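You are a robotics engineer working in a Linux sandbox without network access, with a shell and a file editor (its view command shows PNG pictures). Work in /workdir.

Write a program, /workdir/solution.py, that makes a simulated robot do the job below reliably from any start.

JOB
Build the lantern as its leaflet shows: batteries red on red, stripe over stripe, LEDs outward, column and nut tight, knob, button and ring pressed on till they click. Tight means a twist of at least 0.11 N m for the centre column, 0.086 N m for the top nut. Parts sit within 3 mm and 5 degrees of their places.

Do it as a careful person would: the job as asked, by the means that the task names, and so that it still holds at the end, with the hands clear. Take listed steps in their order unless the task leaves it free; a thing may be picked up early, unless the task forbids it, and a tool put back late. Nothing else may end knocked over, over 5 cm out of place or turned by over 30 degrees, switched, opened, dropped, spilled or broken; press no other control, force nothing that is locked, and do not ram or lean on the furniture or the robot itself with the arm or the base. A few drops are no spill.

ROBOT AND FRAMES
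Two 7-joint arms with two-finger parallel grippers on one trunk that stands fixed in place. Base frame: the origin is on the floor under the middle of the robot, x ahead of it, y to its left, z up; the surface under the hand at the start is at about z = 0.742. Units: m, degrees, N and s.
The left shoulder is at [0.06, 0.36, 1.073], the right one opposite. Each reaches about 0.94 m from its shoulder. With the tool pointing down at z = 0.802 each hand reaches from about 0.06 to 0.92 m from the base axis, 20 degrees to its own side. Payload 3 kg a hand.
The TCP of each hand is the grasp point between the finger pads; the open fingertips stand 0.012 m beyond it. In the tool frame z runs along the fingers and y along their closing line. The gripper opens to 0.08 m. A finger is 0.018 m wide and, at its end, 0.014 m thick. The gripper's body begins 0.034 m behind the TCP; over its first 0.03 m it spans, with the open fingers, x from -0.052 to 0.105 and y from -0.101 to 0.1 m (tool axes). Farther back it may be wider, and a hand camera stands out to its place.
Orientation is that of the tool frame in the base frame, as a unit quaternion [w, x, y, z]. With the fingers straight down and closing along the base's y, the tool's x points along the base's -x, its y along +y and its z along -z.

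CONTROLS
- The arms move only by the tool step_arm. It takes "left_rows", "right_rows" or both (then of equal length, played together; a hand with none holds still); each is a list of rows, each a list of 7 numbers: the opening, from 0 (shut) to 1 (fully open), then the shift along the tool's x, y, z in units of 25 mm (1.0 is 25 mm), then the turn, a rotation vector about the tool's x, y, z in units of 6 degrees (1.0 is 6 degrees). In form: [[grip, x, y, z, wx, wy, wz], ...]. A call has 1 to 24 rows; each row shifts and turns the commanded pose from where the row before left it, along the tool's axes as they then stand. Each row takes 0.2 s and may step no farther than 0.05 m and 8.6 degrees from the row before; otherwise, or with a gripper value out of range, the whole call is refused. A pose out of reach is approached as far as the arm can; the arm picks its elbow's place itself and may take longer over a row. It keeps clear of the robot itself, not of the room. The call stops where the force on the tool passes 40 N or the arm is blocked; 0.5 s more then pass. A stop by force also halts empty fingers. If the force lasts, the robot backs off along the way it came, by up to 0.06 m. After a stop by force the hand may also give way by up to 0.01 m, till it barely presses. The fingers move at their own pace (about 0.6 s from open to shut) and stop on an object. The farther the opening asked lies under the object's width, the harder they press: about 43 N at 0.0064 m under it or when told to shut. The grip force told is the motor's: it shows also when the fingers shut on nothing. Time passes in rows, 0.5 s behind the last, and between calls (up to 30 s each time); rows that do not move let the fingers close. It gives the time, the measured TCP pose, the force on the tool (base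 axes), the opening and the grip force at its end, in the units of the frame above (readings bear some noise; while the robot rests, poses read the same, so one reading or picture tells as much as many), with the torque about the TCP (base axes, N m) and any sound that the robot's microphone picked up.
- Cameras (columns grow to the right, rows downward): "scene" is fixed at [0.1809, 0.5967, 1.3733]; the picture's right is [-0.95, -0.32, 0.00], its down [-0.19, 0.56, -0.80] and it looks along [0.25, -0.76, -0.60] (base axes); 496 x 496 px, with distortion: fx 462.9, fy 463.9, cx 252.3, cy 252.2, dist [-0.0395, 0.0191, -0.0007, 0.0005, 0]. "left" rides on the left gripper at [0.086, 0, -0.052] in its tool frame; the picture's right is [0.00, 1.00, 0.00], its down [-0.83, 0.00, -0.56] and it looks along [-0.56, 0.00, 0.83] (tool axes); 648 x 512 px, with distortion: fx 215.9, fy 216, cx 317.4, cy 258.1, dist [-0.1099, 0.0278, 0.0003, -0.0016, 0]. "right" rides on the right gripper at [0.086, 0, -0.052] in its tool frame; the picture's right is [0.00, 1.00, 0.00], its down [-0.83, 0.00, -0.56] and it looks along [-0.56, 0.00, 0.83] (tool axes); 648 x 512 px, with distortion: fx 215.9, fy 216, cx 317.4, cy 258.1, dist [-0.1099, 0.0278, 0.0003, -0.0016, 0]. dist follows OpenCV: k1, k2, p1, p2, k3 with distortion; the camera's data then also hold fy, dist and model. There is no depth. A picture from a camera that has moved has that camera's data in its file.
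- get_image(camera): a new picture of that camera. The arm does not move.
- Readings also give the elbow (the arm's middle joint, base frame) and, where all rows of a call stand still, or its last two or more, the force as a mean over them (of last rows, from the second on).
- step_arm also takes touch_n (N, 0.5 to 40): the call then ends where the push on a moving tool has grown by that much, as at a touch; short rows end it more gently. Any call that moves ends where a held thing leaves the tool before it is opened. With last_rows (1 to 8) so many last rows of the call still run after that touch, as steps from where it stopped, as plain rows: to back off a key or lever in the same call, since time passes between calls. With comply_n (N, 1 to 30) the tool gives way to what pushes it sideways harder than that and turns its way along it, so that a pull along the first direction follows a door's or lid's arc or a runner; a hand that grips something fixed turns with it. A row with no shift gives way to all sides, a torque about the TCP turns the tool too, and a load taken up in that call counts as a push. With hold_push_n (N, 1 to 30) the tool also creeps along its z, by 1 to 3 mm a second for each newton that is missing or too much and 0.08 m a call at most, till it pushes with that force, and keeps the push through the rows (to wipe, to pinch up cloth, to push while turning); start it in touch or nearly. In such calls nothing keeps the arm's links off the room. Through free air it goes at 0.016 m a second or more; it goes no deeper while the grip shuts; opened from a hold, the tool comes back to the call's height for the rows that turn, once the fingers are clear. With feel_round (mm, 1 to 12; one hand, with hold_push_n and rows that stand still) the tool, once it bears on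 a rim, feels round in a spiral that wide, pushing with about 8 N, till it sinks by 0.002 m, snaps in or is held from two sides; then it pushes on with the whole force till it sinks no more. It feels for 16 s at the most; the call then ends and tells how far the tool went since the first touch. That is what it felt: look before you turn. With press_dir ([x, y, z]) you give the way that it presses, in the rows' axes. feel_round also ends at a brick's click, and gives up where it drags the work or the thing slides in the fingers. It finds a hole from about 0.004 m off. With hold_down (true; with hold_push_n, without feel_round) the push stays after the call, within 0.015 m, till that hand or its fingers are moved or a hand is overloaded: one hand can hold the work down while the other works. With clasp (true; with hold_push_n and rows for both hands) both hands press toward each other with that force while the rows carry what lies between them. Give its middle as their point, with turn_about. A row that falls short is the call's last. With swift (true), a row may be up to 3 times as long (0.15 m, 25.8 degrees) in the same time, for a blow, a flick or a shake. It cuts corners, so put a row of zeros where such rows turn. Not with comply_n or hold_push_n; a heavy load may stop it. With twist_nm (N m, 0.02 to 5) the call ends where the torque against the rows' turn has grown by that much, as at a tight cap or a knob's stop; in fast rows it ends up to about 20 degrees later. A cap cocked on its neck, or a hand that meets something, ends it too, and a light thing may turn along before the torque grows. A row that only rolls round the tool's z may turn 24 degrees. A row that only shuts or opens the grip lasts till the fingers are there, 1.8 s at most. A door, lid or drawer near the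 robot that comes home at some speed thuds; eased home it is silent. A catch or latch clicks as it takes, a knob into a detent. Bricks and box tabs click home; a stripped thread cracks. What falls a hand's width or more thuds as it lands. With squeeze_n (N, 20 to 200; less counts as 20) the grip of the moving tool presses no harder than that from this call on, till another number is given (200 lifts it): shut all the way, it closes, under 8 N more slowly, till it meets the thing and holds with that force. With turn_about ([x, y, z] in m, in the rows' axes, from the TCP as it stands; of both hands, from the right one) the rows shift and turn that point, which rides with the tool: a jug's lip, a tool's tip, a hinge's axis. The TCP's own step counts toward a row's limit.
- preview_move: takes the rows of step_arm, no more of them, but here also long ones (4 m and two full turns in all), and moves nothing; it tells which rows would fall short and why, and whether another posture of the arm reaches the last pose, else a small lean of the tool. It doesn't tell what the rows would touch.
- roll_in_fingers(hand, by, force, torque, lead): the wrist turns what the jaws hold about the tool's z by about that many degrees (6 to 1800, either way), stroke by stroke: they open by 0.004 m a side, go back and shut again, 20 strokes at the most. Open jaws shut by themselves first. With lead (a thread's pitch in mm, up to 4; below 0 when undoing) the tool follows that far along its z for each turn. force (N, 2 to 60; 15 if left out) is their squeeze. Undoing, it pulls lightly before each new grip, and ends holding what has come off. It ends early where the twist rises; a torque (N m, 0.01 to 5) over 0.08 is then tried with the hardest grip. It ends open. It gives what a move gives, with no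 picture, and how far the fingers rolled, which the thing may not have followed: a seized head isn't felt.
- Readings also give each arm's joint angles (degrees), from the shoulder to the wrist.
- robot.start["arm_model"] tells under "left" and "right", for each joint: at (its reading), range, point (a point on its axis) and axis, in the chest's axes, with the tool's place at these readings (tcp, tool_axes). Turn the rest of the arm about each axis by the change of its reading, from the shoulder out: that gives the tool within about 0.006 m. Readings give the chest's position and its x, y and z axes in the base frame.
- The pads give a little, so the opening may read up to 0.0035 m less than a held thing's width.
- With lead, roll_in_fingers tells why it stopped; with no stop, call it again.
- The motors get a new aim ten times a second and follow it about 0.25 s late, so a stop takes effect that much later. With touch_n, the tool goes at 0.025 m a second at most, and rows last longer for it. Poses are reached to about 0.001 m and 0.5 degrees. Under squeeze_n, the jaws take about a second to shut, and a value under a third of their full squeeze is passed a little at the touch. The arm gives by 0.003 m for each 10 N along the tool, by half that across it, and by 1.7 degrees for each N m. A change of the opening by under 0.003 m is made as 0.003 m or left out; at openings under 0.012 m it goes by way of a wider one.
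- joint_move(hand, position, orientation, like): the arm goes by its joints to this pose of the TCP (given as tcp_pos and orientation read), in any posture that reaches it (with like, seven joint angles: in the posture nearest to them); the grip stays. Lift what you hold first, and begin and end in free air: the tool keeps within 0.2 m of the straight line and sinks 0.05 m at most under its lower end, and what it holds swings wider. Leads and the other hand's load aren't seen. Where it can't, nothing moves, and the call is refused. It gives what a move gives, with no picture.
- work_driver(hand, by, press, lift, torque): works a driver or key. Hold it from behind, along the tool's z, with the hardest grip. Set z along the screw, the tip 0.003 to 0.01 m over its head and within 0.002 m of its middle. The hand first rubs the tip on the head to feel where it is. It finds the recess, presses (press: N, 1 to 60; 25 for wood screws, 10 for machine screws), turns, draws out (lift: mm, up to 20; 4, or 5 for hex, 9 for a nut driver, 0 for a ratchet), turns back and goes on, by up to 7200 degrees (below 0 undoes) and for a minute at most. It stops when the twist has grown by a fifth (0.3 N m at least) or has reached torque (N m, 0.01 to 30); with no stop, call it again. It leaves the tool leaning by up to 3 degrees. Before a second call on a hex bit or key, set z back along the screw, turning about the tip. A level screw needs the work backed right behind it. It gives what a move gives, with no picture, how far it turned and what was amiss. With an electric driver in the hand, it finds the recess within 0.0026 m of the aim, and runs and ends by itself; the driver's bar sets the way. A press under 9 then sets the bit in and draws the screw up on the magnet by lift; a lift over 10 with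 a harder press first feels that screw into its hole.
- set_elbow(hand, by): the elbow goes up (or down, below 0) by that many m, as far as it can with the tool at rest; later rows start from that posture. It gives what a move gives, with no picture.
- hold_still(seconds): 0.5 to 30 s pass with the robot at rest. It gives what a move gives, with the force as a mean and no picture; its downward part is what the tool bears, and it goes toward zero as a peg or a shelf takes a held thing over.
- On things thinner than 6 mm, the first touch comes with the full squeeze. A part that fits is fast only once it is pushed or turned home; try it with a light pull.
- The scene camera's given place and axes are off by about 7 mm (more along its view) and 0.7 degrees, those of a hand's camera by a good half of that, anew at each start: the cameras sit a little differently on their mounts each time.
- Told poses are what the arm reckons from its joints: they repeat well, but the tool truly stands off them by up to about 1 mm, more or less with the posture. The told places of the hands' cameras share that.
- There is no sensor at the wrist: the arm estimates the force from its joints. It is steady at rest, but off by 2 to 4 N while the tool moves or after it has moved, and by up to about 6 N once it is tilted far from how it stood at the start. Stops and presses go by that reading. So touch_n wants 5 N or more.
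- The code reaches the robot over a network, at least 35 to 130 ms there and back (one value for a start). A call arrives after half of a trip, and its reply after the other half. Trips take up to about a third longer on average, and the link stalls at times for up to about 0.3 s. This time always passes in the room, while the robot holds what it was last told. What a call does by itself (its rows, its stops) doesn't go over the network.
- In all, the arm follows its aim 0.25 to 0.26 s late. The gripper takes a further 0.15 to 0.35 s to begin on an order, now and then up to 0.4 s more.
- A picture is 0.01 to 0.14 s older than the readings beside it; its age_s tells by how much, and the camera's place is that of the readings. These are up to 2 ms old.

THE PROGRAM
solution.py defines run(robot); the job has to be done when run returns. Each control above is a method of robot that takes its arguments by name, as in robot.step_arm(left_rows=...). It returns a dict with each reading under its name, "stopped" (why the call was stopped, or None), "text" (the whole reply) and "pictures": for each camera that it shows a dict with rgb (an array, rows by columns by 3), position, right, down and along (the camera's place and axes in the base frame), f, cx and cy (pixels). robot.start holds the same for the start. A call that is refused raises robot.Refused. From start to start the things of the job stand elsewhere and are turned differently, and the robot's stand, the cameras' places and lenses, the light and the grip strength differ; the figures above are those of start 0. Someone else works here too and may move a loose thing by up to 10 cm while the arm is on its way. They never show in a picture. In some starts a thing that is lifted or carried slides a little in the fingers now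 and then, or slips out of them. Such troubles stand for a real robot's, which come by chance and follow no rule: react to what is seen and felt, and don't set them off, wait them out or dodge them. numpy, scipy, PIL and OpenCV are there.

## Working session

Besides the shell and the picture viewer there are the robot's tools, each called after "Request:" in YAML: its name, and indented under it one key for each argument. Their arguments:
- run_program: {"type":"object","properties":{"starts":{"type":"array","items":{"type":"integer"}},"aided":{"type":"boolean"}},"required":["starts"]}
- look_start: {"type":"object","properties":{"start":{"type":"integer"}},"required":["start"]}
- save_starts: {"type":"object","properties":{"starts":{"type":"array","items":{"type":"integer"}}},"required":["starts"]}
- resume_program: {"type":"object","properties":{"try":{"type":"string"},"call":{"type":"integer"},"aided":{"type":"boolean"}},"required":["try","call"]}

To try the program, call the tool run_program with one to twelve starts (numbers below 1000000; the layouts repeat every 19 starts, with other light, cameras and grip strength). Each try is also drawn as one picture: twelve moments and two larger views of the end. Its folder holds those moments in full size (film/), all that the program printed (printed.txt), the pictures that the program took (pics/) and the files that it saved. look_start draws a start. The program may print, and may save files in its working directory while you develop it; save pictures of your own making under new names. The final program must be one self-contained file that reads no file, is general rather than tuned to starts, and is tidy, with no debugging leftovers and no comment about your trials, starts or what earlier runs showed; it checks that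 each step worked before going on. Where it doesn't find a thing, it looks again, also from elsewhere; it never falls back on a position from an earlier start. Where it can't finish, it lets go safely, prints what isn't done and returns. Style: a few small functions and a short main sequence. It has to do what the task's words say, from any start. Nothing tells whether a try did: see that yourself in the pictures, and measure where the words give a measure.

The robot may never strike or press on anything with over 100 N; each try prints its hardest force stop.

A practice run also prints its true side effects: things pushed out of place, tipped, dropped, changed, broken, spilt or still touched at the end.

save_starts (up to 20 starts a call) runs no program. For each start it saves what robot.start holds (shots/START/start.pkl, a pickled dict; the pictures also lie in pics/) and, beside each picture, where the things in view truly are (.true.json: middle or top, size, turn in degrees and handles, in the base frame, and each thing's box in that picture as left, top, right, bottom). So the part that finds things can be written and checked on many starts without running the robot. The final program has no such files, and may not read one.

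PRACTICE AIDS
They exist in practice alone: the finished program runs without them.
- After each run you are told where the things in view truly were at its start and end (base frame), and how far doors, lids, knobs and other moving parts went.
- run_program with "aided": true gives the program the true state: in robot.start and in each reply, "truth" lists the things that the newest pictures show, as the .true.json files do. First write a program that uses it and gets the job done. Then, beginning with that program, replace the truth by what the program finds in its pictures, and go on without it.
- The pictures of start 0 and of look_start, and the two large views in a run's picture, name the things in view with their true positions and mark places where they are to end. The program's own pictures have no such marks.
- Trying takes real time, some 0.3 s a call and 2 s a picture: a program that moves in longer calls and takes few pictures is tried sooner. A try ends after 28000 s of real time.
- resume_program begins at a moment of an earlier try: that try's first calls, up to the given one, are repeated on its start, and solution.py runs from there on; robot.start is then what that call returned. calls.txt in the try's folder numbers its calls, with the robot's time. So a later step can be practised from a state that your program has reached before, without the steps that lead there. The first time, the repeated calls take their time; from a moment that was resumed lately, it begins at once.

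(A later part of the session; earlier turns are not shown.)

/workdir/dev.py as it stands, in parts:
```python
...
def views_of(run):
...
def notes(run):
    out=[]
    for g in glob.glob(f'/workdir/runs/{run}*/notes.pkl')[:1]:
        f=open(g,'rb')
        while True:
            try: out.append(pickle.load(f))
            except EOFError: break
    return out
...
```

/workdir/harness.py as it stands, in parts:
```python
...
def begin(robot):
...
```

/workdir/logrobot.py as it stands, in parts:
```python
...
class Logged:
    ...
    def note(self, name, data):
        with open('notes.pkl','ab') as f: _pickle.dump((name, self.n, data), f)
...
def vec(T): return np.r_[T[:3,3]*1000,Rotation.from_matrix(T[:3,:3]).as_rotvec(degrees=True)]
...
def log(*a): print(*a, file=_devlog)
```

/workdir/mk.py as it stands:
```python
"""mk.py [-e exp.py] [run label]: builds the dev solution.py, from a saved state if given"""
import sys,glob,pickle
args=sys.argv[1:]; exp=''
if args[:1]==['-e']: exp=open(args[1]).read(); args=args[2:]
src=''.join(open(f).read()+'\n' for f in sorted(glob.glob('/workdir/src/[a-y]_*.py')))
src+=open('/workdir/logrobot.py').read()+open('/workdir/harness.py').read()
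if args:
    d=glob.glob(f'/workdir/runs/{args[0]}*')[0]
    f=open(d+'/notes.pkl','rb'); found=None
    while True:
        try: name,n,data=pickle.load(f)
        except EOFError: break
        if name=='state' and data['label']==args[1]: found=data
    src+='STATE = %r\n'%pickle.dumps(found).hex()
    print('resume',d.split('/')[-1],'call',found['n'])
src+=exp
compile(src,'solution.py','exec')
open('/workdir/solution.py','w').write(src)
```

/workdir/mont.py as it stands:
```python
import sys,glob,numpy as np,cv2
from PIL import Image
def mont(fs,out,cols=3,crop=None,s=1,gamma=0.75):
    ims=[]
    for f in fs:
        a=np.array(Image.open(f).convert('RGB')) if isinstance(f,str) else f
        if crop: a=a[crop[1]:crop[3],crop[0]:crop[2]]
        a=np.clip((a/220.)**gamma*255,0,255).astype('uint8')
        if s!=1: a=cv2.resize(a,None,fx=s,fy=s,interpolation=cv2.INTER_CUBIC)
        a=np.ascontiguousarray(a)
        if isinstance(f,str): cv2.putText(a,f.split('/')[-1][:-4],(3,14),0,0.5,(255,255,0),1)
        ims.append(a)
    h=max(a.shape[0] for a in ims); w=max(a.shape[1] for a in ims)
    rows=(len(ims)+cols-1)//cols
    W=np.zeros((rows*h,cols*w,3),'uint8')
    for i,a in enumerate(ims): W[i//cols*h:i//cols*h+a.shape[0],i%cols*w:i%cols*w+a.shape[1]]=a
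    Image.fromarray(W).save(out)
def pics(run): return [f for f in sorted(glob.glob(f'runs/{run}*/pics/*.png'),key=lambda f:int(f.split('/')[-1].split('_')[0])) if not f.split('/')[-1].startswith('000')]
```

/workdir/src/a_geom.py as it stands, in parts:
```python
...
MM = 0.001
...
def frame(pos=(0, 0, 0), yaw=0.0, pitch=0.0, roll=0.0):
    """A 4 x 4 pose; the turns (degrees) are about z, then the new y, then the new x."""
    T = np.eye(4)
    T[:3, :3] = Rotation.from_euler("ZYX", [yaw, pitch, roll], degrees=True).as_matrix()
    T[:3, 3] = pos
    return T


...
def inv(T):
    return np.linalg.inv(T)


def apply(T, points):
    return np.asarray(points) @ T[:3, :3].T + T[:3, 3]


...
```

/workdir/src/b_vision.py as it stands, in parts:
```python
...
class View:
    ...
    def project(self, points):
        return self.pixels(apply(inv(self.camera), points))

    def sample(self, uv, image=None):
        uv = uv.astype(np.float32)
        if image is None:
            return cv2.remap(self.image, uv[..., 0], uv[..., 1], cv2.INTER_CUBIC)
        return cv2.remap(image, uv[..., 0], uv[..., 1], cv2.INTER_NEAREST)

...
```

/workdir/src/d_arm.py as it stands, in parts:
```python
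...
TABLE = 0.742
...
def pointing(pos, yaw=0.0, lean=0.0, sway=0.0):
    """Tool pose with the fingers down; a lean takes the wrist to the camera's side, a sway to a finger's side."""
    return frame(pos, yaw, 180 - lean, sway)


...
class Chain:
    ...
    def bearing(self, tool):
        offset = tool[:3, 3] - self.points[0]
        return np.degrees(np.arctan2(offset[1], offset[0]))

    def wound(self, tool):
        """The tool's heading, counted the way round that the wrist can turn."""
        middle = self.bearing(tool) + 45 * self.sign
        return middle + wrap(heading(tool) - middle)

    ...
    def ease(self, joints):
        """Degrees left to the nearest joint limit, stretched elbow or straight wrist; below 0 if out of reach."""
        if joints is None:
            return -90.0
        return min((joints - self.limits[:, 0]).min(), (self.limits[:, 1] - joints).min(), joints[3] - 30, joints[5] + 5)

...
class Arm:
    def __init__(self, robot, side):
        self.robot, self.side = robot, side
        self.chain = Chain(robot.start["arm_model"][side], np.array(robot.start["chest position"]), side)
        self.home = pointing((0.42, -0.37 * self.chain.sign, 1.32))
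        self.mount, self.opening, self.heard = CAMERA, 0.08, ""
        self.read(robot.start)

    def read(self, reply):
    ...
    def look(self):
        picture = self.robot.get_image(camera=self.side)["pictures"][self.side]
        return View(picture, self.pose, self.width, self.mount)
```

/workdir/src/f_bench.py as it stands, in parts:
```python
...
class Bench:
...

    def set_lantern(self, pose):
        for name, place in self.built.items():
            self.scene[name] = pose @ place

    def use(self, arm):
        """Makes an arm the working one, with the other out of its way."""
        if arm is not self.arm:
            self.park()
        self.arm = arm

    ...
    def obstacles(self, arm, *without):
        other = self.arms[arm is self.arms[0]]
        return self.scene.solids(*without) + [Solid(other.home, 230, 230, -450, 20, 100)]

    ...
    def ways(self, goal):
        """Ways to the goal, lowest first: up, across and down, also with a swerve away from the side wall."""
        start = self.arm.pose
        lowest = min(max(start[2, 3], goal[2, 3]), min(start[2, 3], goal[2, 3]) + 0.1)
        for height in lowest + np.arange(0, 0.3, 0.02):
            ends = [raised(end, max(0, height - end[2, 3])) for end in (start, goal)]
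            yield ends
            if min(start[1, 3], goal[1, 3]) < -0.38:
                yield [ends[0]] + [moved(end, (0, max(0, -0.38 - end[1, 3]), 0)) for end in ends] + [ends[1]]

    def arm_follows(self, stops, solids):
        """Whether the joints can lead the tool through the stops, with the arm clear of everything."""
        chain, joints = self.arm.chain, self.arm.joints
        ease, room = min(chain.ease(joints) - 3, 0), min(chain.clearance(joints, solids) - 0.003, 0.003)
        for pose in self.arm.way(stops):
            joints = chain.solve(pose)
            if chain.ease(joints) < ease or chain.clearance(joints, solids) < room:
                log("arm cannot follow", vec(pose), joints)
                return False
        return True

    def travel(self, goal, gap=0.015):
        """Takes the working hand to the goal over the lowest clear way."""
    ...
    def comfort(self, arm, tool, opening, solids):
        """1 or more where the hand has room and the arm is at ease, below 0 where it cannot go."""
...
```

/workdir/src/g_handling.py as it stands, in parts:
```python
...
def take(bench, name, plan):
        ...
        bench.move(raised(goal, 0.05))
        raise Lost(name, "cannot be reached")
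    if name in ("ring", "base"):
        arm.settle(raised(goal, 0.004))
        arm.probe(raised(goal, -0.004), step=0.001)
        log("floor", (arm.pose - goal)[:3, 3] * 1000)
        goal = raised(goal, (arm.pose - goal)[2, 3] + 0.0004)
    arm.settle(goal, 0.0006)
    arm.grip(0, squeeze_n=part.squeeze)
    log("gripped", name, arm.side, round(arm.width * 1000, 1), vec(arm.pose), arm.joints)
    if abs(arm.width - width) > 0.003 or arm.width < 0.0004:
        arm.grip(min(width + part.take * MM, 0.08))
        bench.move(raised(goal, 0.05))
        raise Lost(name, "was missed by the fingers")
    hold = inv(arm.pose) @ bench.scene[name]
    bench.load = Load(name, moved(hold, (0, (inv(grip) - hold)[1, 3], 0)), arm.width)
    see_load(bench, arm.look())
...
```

View /workdir/tmp/a.png

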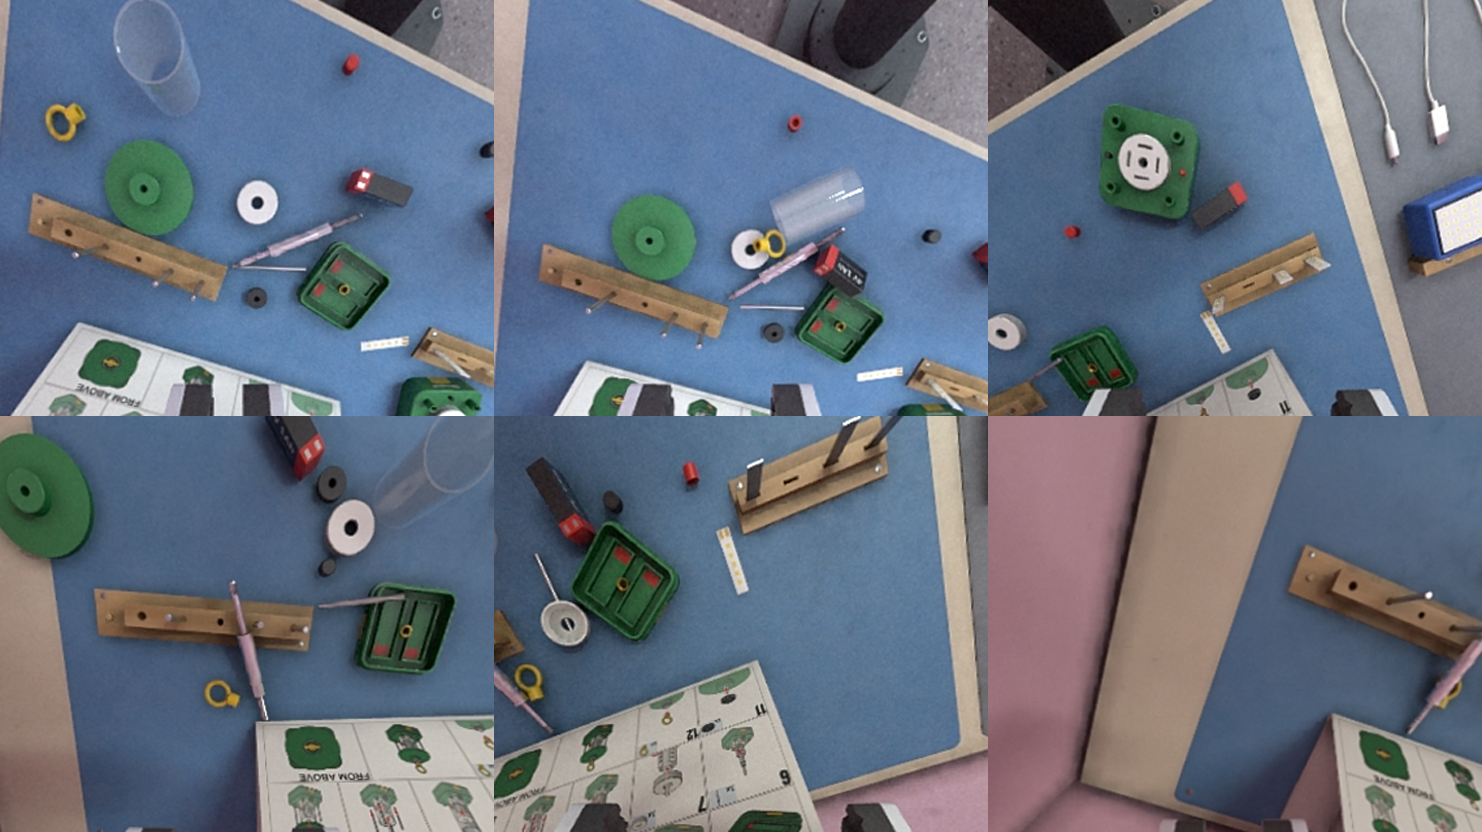

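```bash
cd /workdir && python3 - <<'EOF'
from dev import *
ims=[]
def crop(v,p,half_mm,size=280):
    uv=v.project(np.array(p)); d=apply(inv(v.camera),np.array(p))[2]; h=half_mm/1000*216/d; s=size/2/h
    M=np.array([[s,0,s*(h-uv[0])],[0,s,s*(h-uv[1])]],float)
    return np.clip(cv2.warpAffine(np.ascontiguousarray(v.image[...,:3]),M,(size,size),flags=cv2.INTER_CUBIC),0,255).astype('uint8')
L,V=views_of('023_start45')
held=[v for v in V if v.n<len(L) and L[v.n-1][1].get('squeeze_n')]
print(len(held))
for k,z,h in ((0,0.03,45),(3,0.02,18),(4,0.02,18),(10,0.02,35),(-1,0.012,28)):
    v=held[k]; w=V[V.index(v)-1]
    ims.append(crop(v,apply(v.tool,(0,0,z*0.6)),h))
# rack views
w=V[V.index(held[6])-1]; ims.append(crop(w,apply(w.tool,(0,0,0.08)),45))
w=V[V.index(held[9])-1]; ims.append(crop(w,apply(w.tool,(0,0,0.10)),70))
L,V=views_of('024_start39'); W=[v for v in V if v.n in (91,127,144,203)]
ims.append(crop(W[0],(0.713,0.125,0.743),45)); ims.append(crop(W[0],(0.61,-0.085,0.75),100))
L,V=views_of('024_start44'); W=[v for v in V if v.n in (210,213,216)]
ims.append(crop(W[1],(0.583,-0.012,0.754),45))
mont(ims,'tmp/a.png',5,gamma=0.8)
EOF
```

```text
21
```

View /workdir/tmp/a.png

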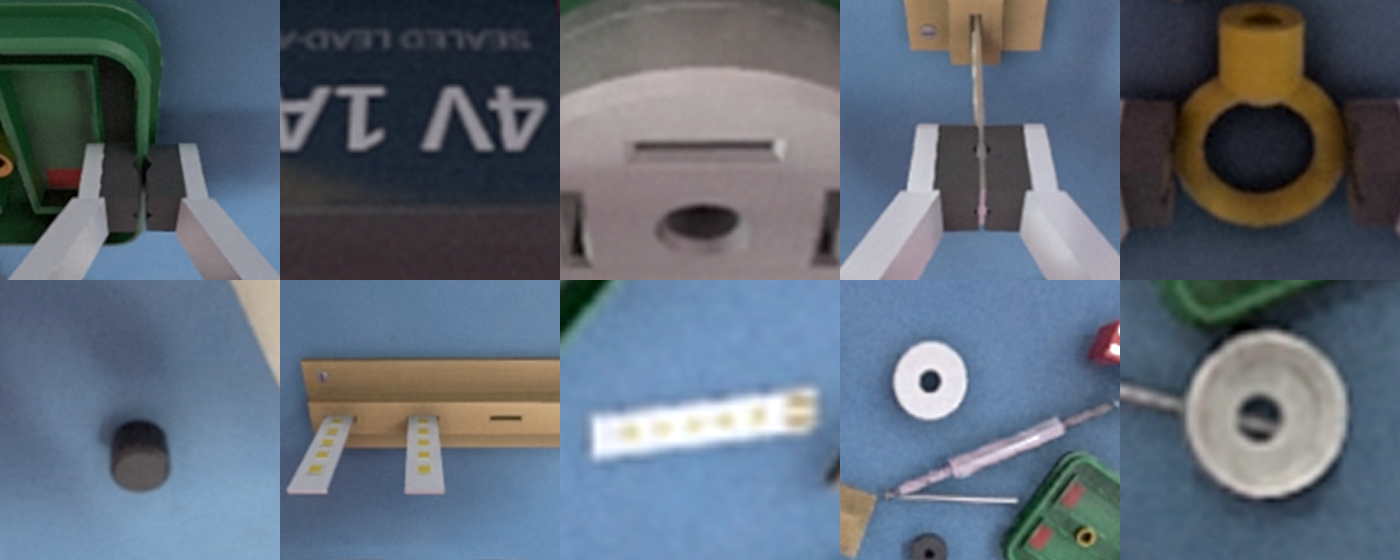

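```bash
cd /workdir && cat > sub.py <<'EOF'
def sub(f,a,b):
    f='/workdir/src/'+f if not f.startswith('/') else f
    s=open(f).read(); assert s.count(a)==1,(f,a,s.count(a)); open(f,'w').write(s.replace(a,b))
EOF
python3 - <<'EOF'
from sub import sub
sub('d_arm.py','-0.37 * self.chain.sign, 1.32))','-0.37 * self.chain.sign, 1.38))')
sub('f_bench.py','for height in lowest + np.arange(0, 0.3, 0.02):','for height in lowest + np.r_[0:0.3:0.02, -0.02:-0.11:-0.02]:')
sub('f_bench.py','ease, room = min(chain.ease(joints) - 3, 0),','ease, room = min(chain.ease(joints) - 3, -15),')
sub('f_bench.py','''    def set_lantern(self, pose):''','''    def look_round(self, x, y):
        """Pictures of a spot from three sides, each from as near as the hand can get."""
        self.use(self.arms[int(y < 0)])
        arm, views = self.arm, []
        arm.opening, solids = 0.08, self.obstacles(arm)
        middle = arm.chain.bearing(frame((x, y, 0))) + 45 * arm.chain.sign
        for yaw in middle + np.array([-115, 0, 115]) * np.sign(middle - arm.chain.wound(arm.pose) + 0.01):
            for height, back in itertools.product((0.13, 0.17, 0.21, 0.25, 0.29), (0, 0.05, -0.05, 0.1)):
                tool = pointing(frame((x, y, TABLE + height), middle - 45 * arm.chain.sign) @ (-back, 0, 0, 1), yaw)
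                if self.comfort(arm, tool, 0.08, solids) > 0.6:
                    self.travel(tool)
                    views.append(arm.look())
                    break
        return views

    def set_lantern(self, pose):''')
sub('f_bench.py',"tool = pointing(frame((x, y, TABLE + height), middle - 45 * arm.chain.sign) @ (-back, 0, 0, 1), yaw)","tool = pointing(apply(frame((x, y, TABLE + height), middle - 45 * arm.chain.sign), (-back, 0, 0)), yaw)")
EOF
cat > x_look.py <<'EOF'
def run(robot):
    B, first = begin(robot)
    key = round(B.scene['base'][0, 3] * 100)
    spots = {66: [(0.69, 0.14), (0.67, -0.09), (0.6, -0.08), (0.53, -0.08), (0.54, -0.04), (0.6, -0.14), (0.59, 0.0)],
             61: [(0.59, -0.21), (0.62, -0.3), (0.59, 0.08), (0.54, 0.12), (0.5, -0.15), (0.48, -0.06)],
             57: [(0.54, 0.36), (0.57, 0.19), (0.56, -0.03), (0.55, -0.1), (0.5, 0.17), (0.6, -0.12)]}[key]
    for a in B.arms:
        if a.pose[2, 3] < 1.3: B.arm = a
    for x, y in spots:
        try:
            V = B.look_round(x, y); log(x, y, [vec(v.tool)[:3] for v in V])
            robot_ = B.robot; robot_.note('round', dict(spot=(x, y), n=robot_.n, count=len(V)))
        except Trouble as e: log(x, y, e)
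EOF
python3 - <<'EOF'
import re
s=open('/workdir/mk.py').read()
s=s.replace("    src+='STATE","    if len(args)>2: found['n']=int(args[2])\n    src+='STATE"); open('/workdir/mk.py','w').write(s)
EOF
python3 mk.py -e x_look.py 024_start39 survey 203
```

```text
resume 024_start39 call 203
```

Request:
resume_program:
  try: "024_start39"
  call: 203
  aided: true

```text
start 39: the program ran to its end; ended at 471 s after 81 calls; force stops 0; side effects: none; picture: runs/025_start39/film.png
truly, at the start (base frame, m): lantern base middle [0.658, 0.023, 0.752], turned -101.0 degrees; battery middle [0.507, 0.183, 0.759], turned -114.0 degrees; battery middle [0.533, 0.0, 0.759], turned -86.0 degrees; lantern deck middle [0.782, 0.249, 0.768], turned -69.0 degrees; led board middle [0.691, 0.318, 0.783], turned -90.0 degrees; led board middle [0.689, 0.276, 0.783], turned -90.0 degrees; led board middle [0.689, 0.234, 0.783], turned -90.0 degrees; led board middle [0.689, 0.192, 0.783], turned -90.0 degrees; guard rod middle [0.715, -0.16, 0.794], turned -90.0 degrees; guard rod middle [0.715, -0.202, 0.794], turned -90.0 degrees; guard rod middle [0.715, -0.244, 0.794], turned -90.0 degrees; guard rod middle [0.715, -0.286, 0.794], turned -90.0 degrees; board retainer middle [0.598, -0.129, 0.749], turned 92.0 degrees; clear globe middle [0.518, -0.262, 0.788], turned 2.0 degrees; lantern hood middle [0.633, -0.259, 0.756], turned 89.0 degrees; dimmer knob middle [0.443, 0.107, 0.749], turned 150.0 degrees
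truly, at the end (base frame, m): lantern base middle [0.658, 0.023, 0.752], turned -101.0 degrees; battery middle [0.507, 0.183, 0.759], turned -114.0 degrees; battery middle [0.586, -0.015, 0.762], turned -105.0 degrees; lantern deck middle [0.782, 0.249, 0.768], turned -69.0 degrees; led board middle [0.69, 0.318, 0.783], turned -90.0 degrees; led board middle [0.689, 0.276, 0.783], turned -90.0 degrees; led board middle [0.713, 0.125, 0.743], turned -150.0 degrees; led board middle [0.692, 0.192, 0.783], turned -90.0 degrees; guard rod middle [0.715, -0.16, 0.794], turned -92.0 degrees; guard rod middle [0.715, -0.202, 0.794], turned -90.0 degrees; guard rod middle [0.667, -0.077, 0.745], turned -162.0 degrees; guard rod middle [0.715, -0.286, 0.794], turned -90.0 degrees; board retainer middle [0.601, -0.136, 0.749], turned 93.0 degrees; clear globe middle [0.526, -0.083, 0.771], turned 44.0 degrees; lantern hood middle [0.633, -0.259, 0.756], turned 89.0 degrees; dimmer knob middle [0.504, 0.081, 0.749], turned 150.0 degrees
```

```bash
cd /workdir && python3 mk.py -e x_look.py 024_start42 survey 205
```

```text
resume 024_start42 call 205
```

Request:
resume_program:
  try: "024_start42"
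  call: 205
  aided: true

```text
start 42: the program ran to its end; ended at 457 s after 62 calls; force stops 0; side effects: none; picture: runs/026_start42/film.png
truly, at the start (base frame, m): lantern base middle [0.608, -0.124, 0.752], turned -2.0 degrees; battery middle [0.437, -0.282, 0.759], turned 40.0 degrees; battery middle [0.533, 0.234, 0.759], turned 112.0 degrees; lantern deck middle [0.415, 0.088, 0.768], turned -37.0 degrees; led board middle [0.591, 0.218, 0.783], turned -90.0 degrees; led board middle [0.589, 0.176, 0.783], turned -90.0 degrees; led board middle [0.589, 0.134, 0.783], turned -90.0 degrees; led board middle [0.589, 0.092, 0.783], turned -90.0 degrees; guard rod middle [0.615, -0.26, 0.794], turned -90.0 degrees; guard rod middle [0.615, -0.302, 0.794], turned -90.0 degrees; guard rod middle [0.615, -0.344, 0.794], turned -90.0 degrees; guard rod middle [0.615, -0.386, 0.794], turned -90.0 degrees; board retainer middle [0.509, -0.21, 0.749], turned 6.0 degrees; clear globe middle [0.347, -0.197, 0.788], turned 22.0 degrees; lantern hood middle [0.507, -0.543, 0.756], turned 102.0 degrees; dimmer knob middle [0.498, -0.278, 0.749], turned 103.0 degrees
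truly, at the end (base frame, m):
```

```bash
cd /workdir && python3 mk.py -e x_look.py 024_start44 survey 228
```

```text
resume 024_start44 call 228
```

Request:
resume_program:
  try: "024_start44"
  call: 228
  aided: true

```text
start 44: the program ran to its end; ended at 473 s after 54 calls; force stops 1, the hardest at 54 N; side effects: none; picture: runs/027_start44/film.png
truly, at the start (base frame, m): lantern base middle [0.568, 0.074, 0.752], turned 123.0 degrees; battery middle [0.319, 0.088, 0.759], turned -118.0 degrees; battery middle [0.442, 0.045, 0.759], turned 8.0 degrees; lantern deck middle [0.343, 0.33, 0.768], turned -24.0 degrees; led board middle [0.541, 0.368, 0.783], turned -90.0 degrees; led board middle [0.539, 0.326, 0.783], turned -90.0 degrees; led board middle [0.539, 0.284, 0.783], turned -90.0 degrees; led board middle [0.539, 0.242, 0.783], turned -90.0 degrees; guard rod middle [0.565, -0.11, 0.794], turned -90.0 degrees; guard rod middle [0.565, -0.152, 0.794], turned -90.0 degrees; guard rod middle [0.565, -0.194, 0.794], turned -90.0 degrees; guard rod middle [0.565, -0.236, 0.794], turned -90.0 degrees; board retainer middle [0.496, -0.054, 0.749], turned 85.0 degrees; clear globe middle [0.392, -0.16, 0.788], turned -157.0 degrees; lantern hood middle [0.339, -0.334, 0.756], turned 37.0 degrees; dimmer knob middle [0.436, 0.097, 0.749], turned 47.0 degrees
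truly, at the end (base frame, m): lantern base middle [0.568, 0.074, 0.752], turned 123.0 degrees; battery middle [0.319, 0.088, 0.759], turned -118.0 degrees; battery middle [0.48, 0.051, 0.759], turned 8.0 degrees; lantern deck middle [0.343, 0.33, 0.768], turned -24.0 degrees; led board middle [0.537, 0.377, 0.788], turned -91.0 degrees; led board middle [0.539, 0.326, 0.783], turned -90.0 degrees; led board middle [0.587, 0.203, 0.743], turned -89.0 degrees; led board middle [0.539, 0.242, 0.783], turned -90.0 degrees; guard rod middle [0.565, -0.11, 0.794], turned 3.0 degrees; guard rod middle [0.565, -0.152, 0.794], turned -91.0 degrees; guard rod middle [0.548, -0.013, 0.745], turned -93.0 degrees; guard rod middle [0.565, -0.236, 0.794], turned -90.0 degrees; board retainer middle [0.583, -0.012, 0.754], turned 150.0 degrees; clear globe middle [0.459, -0.071, 0.788], turned -157.0 degrees; lantern hood middle [0.339, -0.334, 0.756], turned 37.0 degrees; dimmer knob middle [0.49, 0.098, 0.749], turned 47.0 degrees
```

```bash
cd /workdir && ls runs | tail -4 && python3 - <<'EOF'
from dev import *
ims=[]
for run in ('025','026','027'):
    L,V=views_of(run); print(run,len(V),[d['count'] for n,_,d in notes(run) if n=='round'],[round((v.tool[2,3]-TABLE)*100) for v in V])
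L,V=views_of('025')
for k in (1,7,10,13):
    ims.append(np.clip(V[k].image[20:380,110:540,:3],0,255).astype('uint8'))
L,V=views_of('026')
for k in (1,4):
    ims.append(np.clip(V[k].image[20:380,110:540,:3],0,255).astype('uint8'))
mont(ims,'tmp/a.png',3,s=1.15,gamma=0.85)
EOF
```

```text
024_start48
025_start39
026_start42
027_start44
025 21 [3, 3, 3, 3, 3, 3, 3] [13, 13, 13, 13, 13, 13, 13, 13, 13, 13, 13, 13, 13, 13, 13, 13, 13, 13, 13, 13, 13]
026 18 [3, 3, 3, 3, 3, 3] [13, 13, 13, 13, 13, 13, 13, 13, 13, 13, 13, 13, 13, 13, 13, 13, 13, 13]
027 15 [3, 3, 3, 3, 3] [13, 13, 13, 13, 13, 13, 13, 13, 13, 13, 13, 13, 13, 13, 13]
```

View /workdir/tmp/a.png

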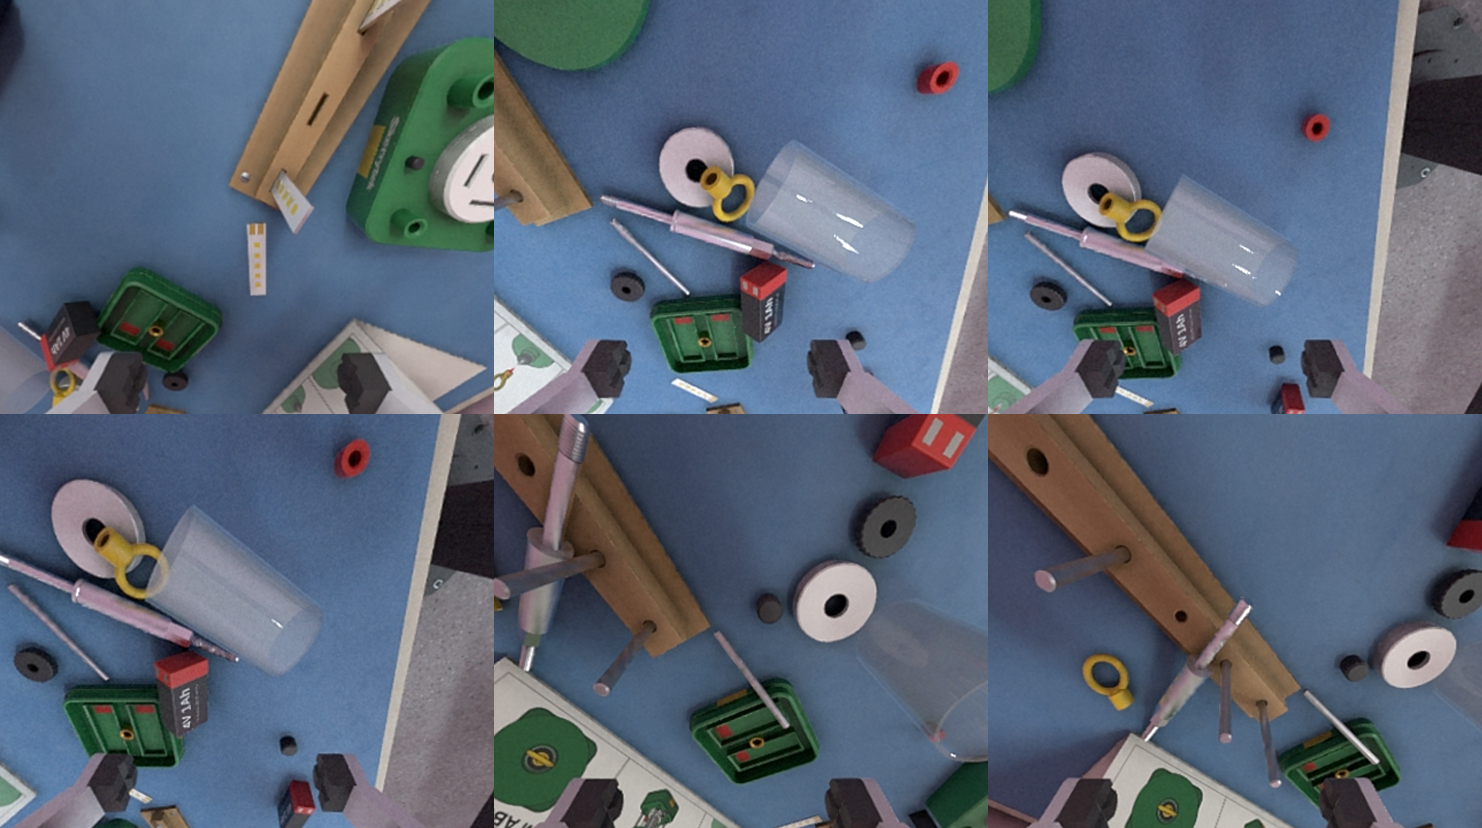

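```bash
cd /workdir && cp -r src old/src_027 && python3 - <<'EOF'
from dev import *
ims=[]
def crop(v,p,half_mm,size=300):
    uv=v.project(np.array(p)); d=apply(inv(v.camera),np.array(p))[2]; h=half_mm/1000*216/d; s=size/2/h
    M=np.array([[s,0,s*(h-uv[0])],[0,s,s*(h-uv[1])]],float)
    return np.clip(cv2.warpAffine(np.ascontiguousarray(v.image[...,:3]),M,(size,size),flags=cv2.INTER_CUBIC),0,255).astype('uint8')
def rect(v,T,sx,sy,z,res=4):
    g=np.stack(np.meshgrid(np.arange(-sx,sx,1/res),np.arange(sy,-sy,-1/res),[z]),-1)[:,:,0]*MM
    return np.clip(v.sample(v.project(apply(T,g)))[...,:3],0,255).astype('uint8')
L,V=views_of('025')
for v in V[:3]: ims.append(rect(v,frame((0.713,0.125,TABLE),120),37.5,37.5,1.6))
L,W=views_of('027')
for v in W[:2]: ims.append(crop(v,(0.539,0.345,0.79),55))
mont(ims,'tmp/a.png',5,gamma=0.8)
# column
ims=[]
for k in (6,7,15):
    ims.append(rect(V[k],frame((0.613,-0.086,TABLE),135),110,60,8,res=2.3))
mont(ims,'tmp/b.png',3,gamma=0.8)
A=np.array(Image.open('tmp/a.png')); B=np.array(Image.open('tmp/b.png'))
Image.fromarray(np.vstack([A,B[:,:1500]])).save('tmp/a.png')
EOF
```

```text
(no output)
```

View /workdir/tmp/a.png

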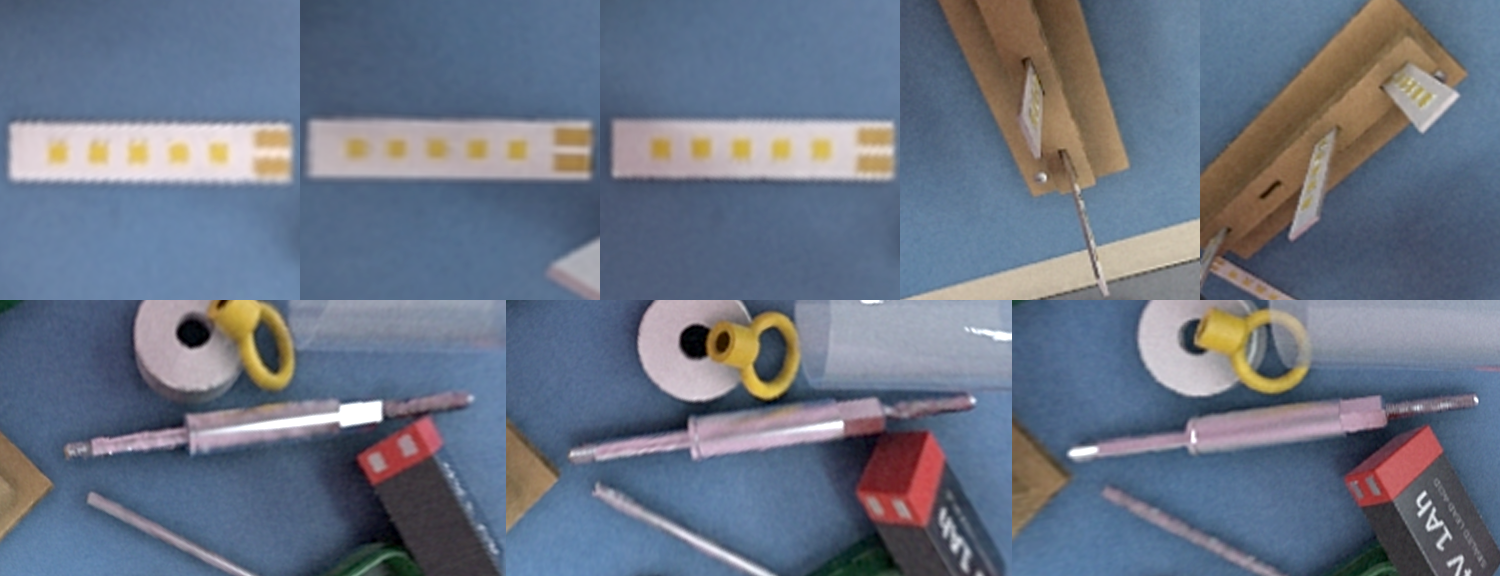

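```bash
cd /workdir && ls -la src && wc -l src/*.py && cat mk.py && cat harness.py
```

```text
total 88
drwxr-xr-x 2 agent agent  4096 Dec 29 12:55 .
drwxr-xr-x 9 agent agent  4096 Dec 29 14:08 ..
-rw-r--r-- 1 agent agent  1338 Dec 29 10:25 a_geom.py
-rw-r--r-- 1 agent agent  9194 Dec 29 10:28 b_vision.py
-rw-r--r-- 1 agent agent  4687 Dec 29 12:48 c_parts.py
-rw-r--r-- 1 agent agent 10203 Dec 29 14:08 d_arm.py
-rw-r--r-- 1 agent agent  7078 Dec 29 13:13 e_find.py
-rw-r--r-- 1 agent agent  8049 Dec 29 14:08 f_bench.py
-rw-r--r-- 1 agent agent 12366 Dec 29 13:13 g_handling.py
-rw-r--r-- 1 agent agent  7503 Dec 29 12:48 h_steps.py
-rw-r--r-- 1 agent agent   814 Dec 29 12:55 i_main.py
   65 src/a_geom.py
  174 src/b_vision.py
   64 src/c_parts.py
  211 src/d_arm.py
  145 src/e_find.py
  176 src/f_bench.py
  257 src/g_handling.py
  182 src/h_steps.py
   25 src/i_main.py
 1299 total
"""mk.py [-e exp.py] [run label]: builds the dev solution.py, from a saved state if given"""
import sys,glob,pickle
args=sys.argv[1:]; exp=''
if args[:1]==['-e']: exp=open(args[1]).read(); args=args[2:]
src=''.join(open(f).read()+'\n' for f in sorted(glob.glob('/workdir/src/[a-y]_*.py')))
src+=open('/workdir/logrobot.py').read()+open('/workdir/harness.py').read()
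if args:
    d=glob.glob(f'/workdir/runs/{args[0]}*')[0]
    f=open(d+'/notes.pkl','rb'); found=None
    while True:
        try: name,n,data=pickle.load(f)
        except EOFError: break
        if name=='state' and data['label']==args[1]: found=data
    if len(args)>2: found['n']=int(args[2])
    src+='STATE = %r\n'%pickle.dumps(found).hex()
    print('resume',d.split('/')[-1],'call',found['n'])
src+=exp
compile(src,'solution.py','exec')
open('/workdir/solution.py','w').write(src)
import traceback as _tb
STATE = None
def save_state(B, k):
    label = STEPS[k - 1][1] if k else 'survey'
    B.robot.note('state', dict(label=label, k=k, scene=dict(B.scene), built=B.built, arm=B.arms.index(B.arm),
        arms=[dict(mount=a.mount, opening=a.opening) for a in B.arms],
        start={k: B.robot.start[k] for k in ('arm_model', 'chest position')}, n=B.robot.n))
    B.robot.note('mounts', {a.side: a.mount for a in B.arms})
    log('== state', label, 'call', B.robot.n, 't %.0f' % B.arm.reply['t'], 'cpu %.0f' % time.process_time())
def begin(robot):
    robot = Logged(robot)
    if STATE is None:
        B = Bench(robot); B.survey(); save_state(B, 0); return B, 0
    S = _pickle.loads(bytes.fromhex(STATE))
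    robot.start = {**S['start'], **robot.start}; robot.n = S['n']
    if 'left_tcp_pos' not in robot.start: robot.start.update(robot.hold_still(seconds=0.5))
    B = Bench(robot); B.scene.update(S['scene']); B.built = S['built']; B.arm = B.arms[S['arm']]
    for a, d in zip(B.arms, S['arms']): a.mount, a.opening = d['mount'], d['opening']
    B.robot.note('mounts', {a.side: a.mount for a in B.arms})
    return B, S['k']
def tell(B, *names):
    rep = B.robot.get_image(camera='scene')
    log('   truth', [(t['name'][-8:], [round(v * 1000) for v in t['centre'][:2]], t['yaw'], t['tilt'], round((t['foot_top_z'][0] - TABLE) * 1000))
                       for t in rep.get('truth', []) if any(n in t['name'] for n in names)], 'mine', vec(B.scene['base'])[[0, 1, 5]])
def run(robot):
    B, first = begin(robot); k = first
    try:
        for k in range(first, len(STEPS)):
            step, *details = STEPS[k]
            step(B, *details)
            if 'truth' in B.arm.reply: tell(B, 'lantern base', details[0].rstrip(' 1234'))
            save_state(B, k + 1)
        B.park()
        print('ALL DONE')
    except Exception:
        print('FAILED', STEPS[k][1], 'at call', B.robot.n); _tb.print_exc(limit=-2, file=__import__('sys').stdout); say(B.arm); B.arm.look()
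```

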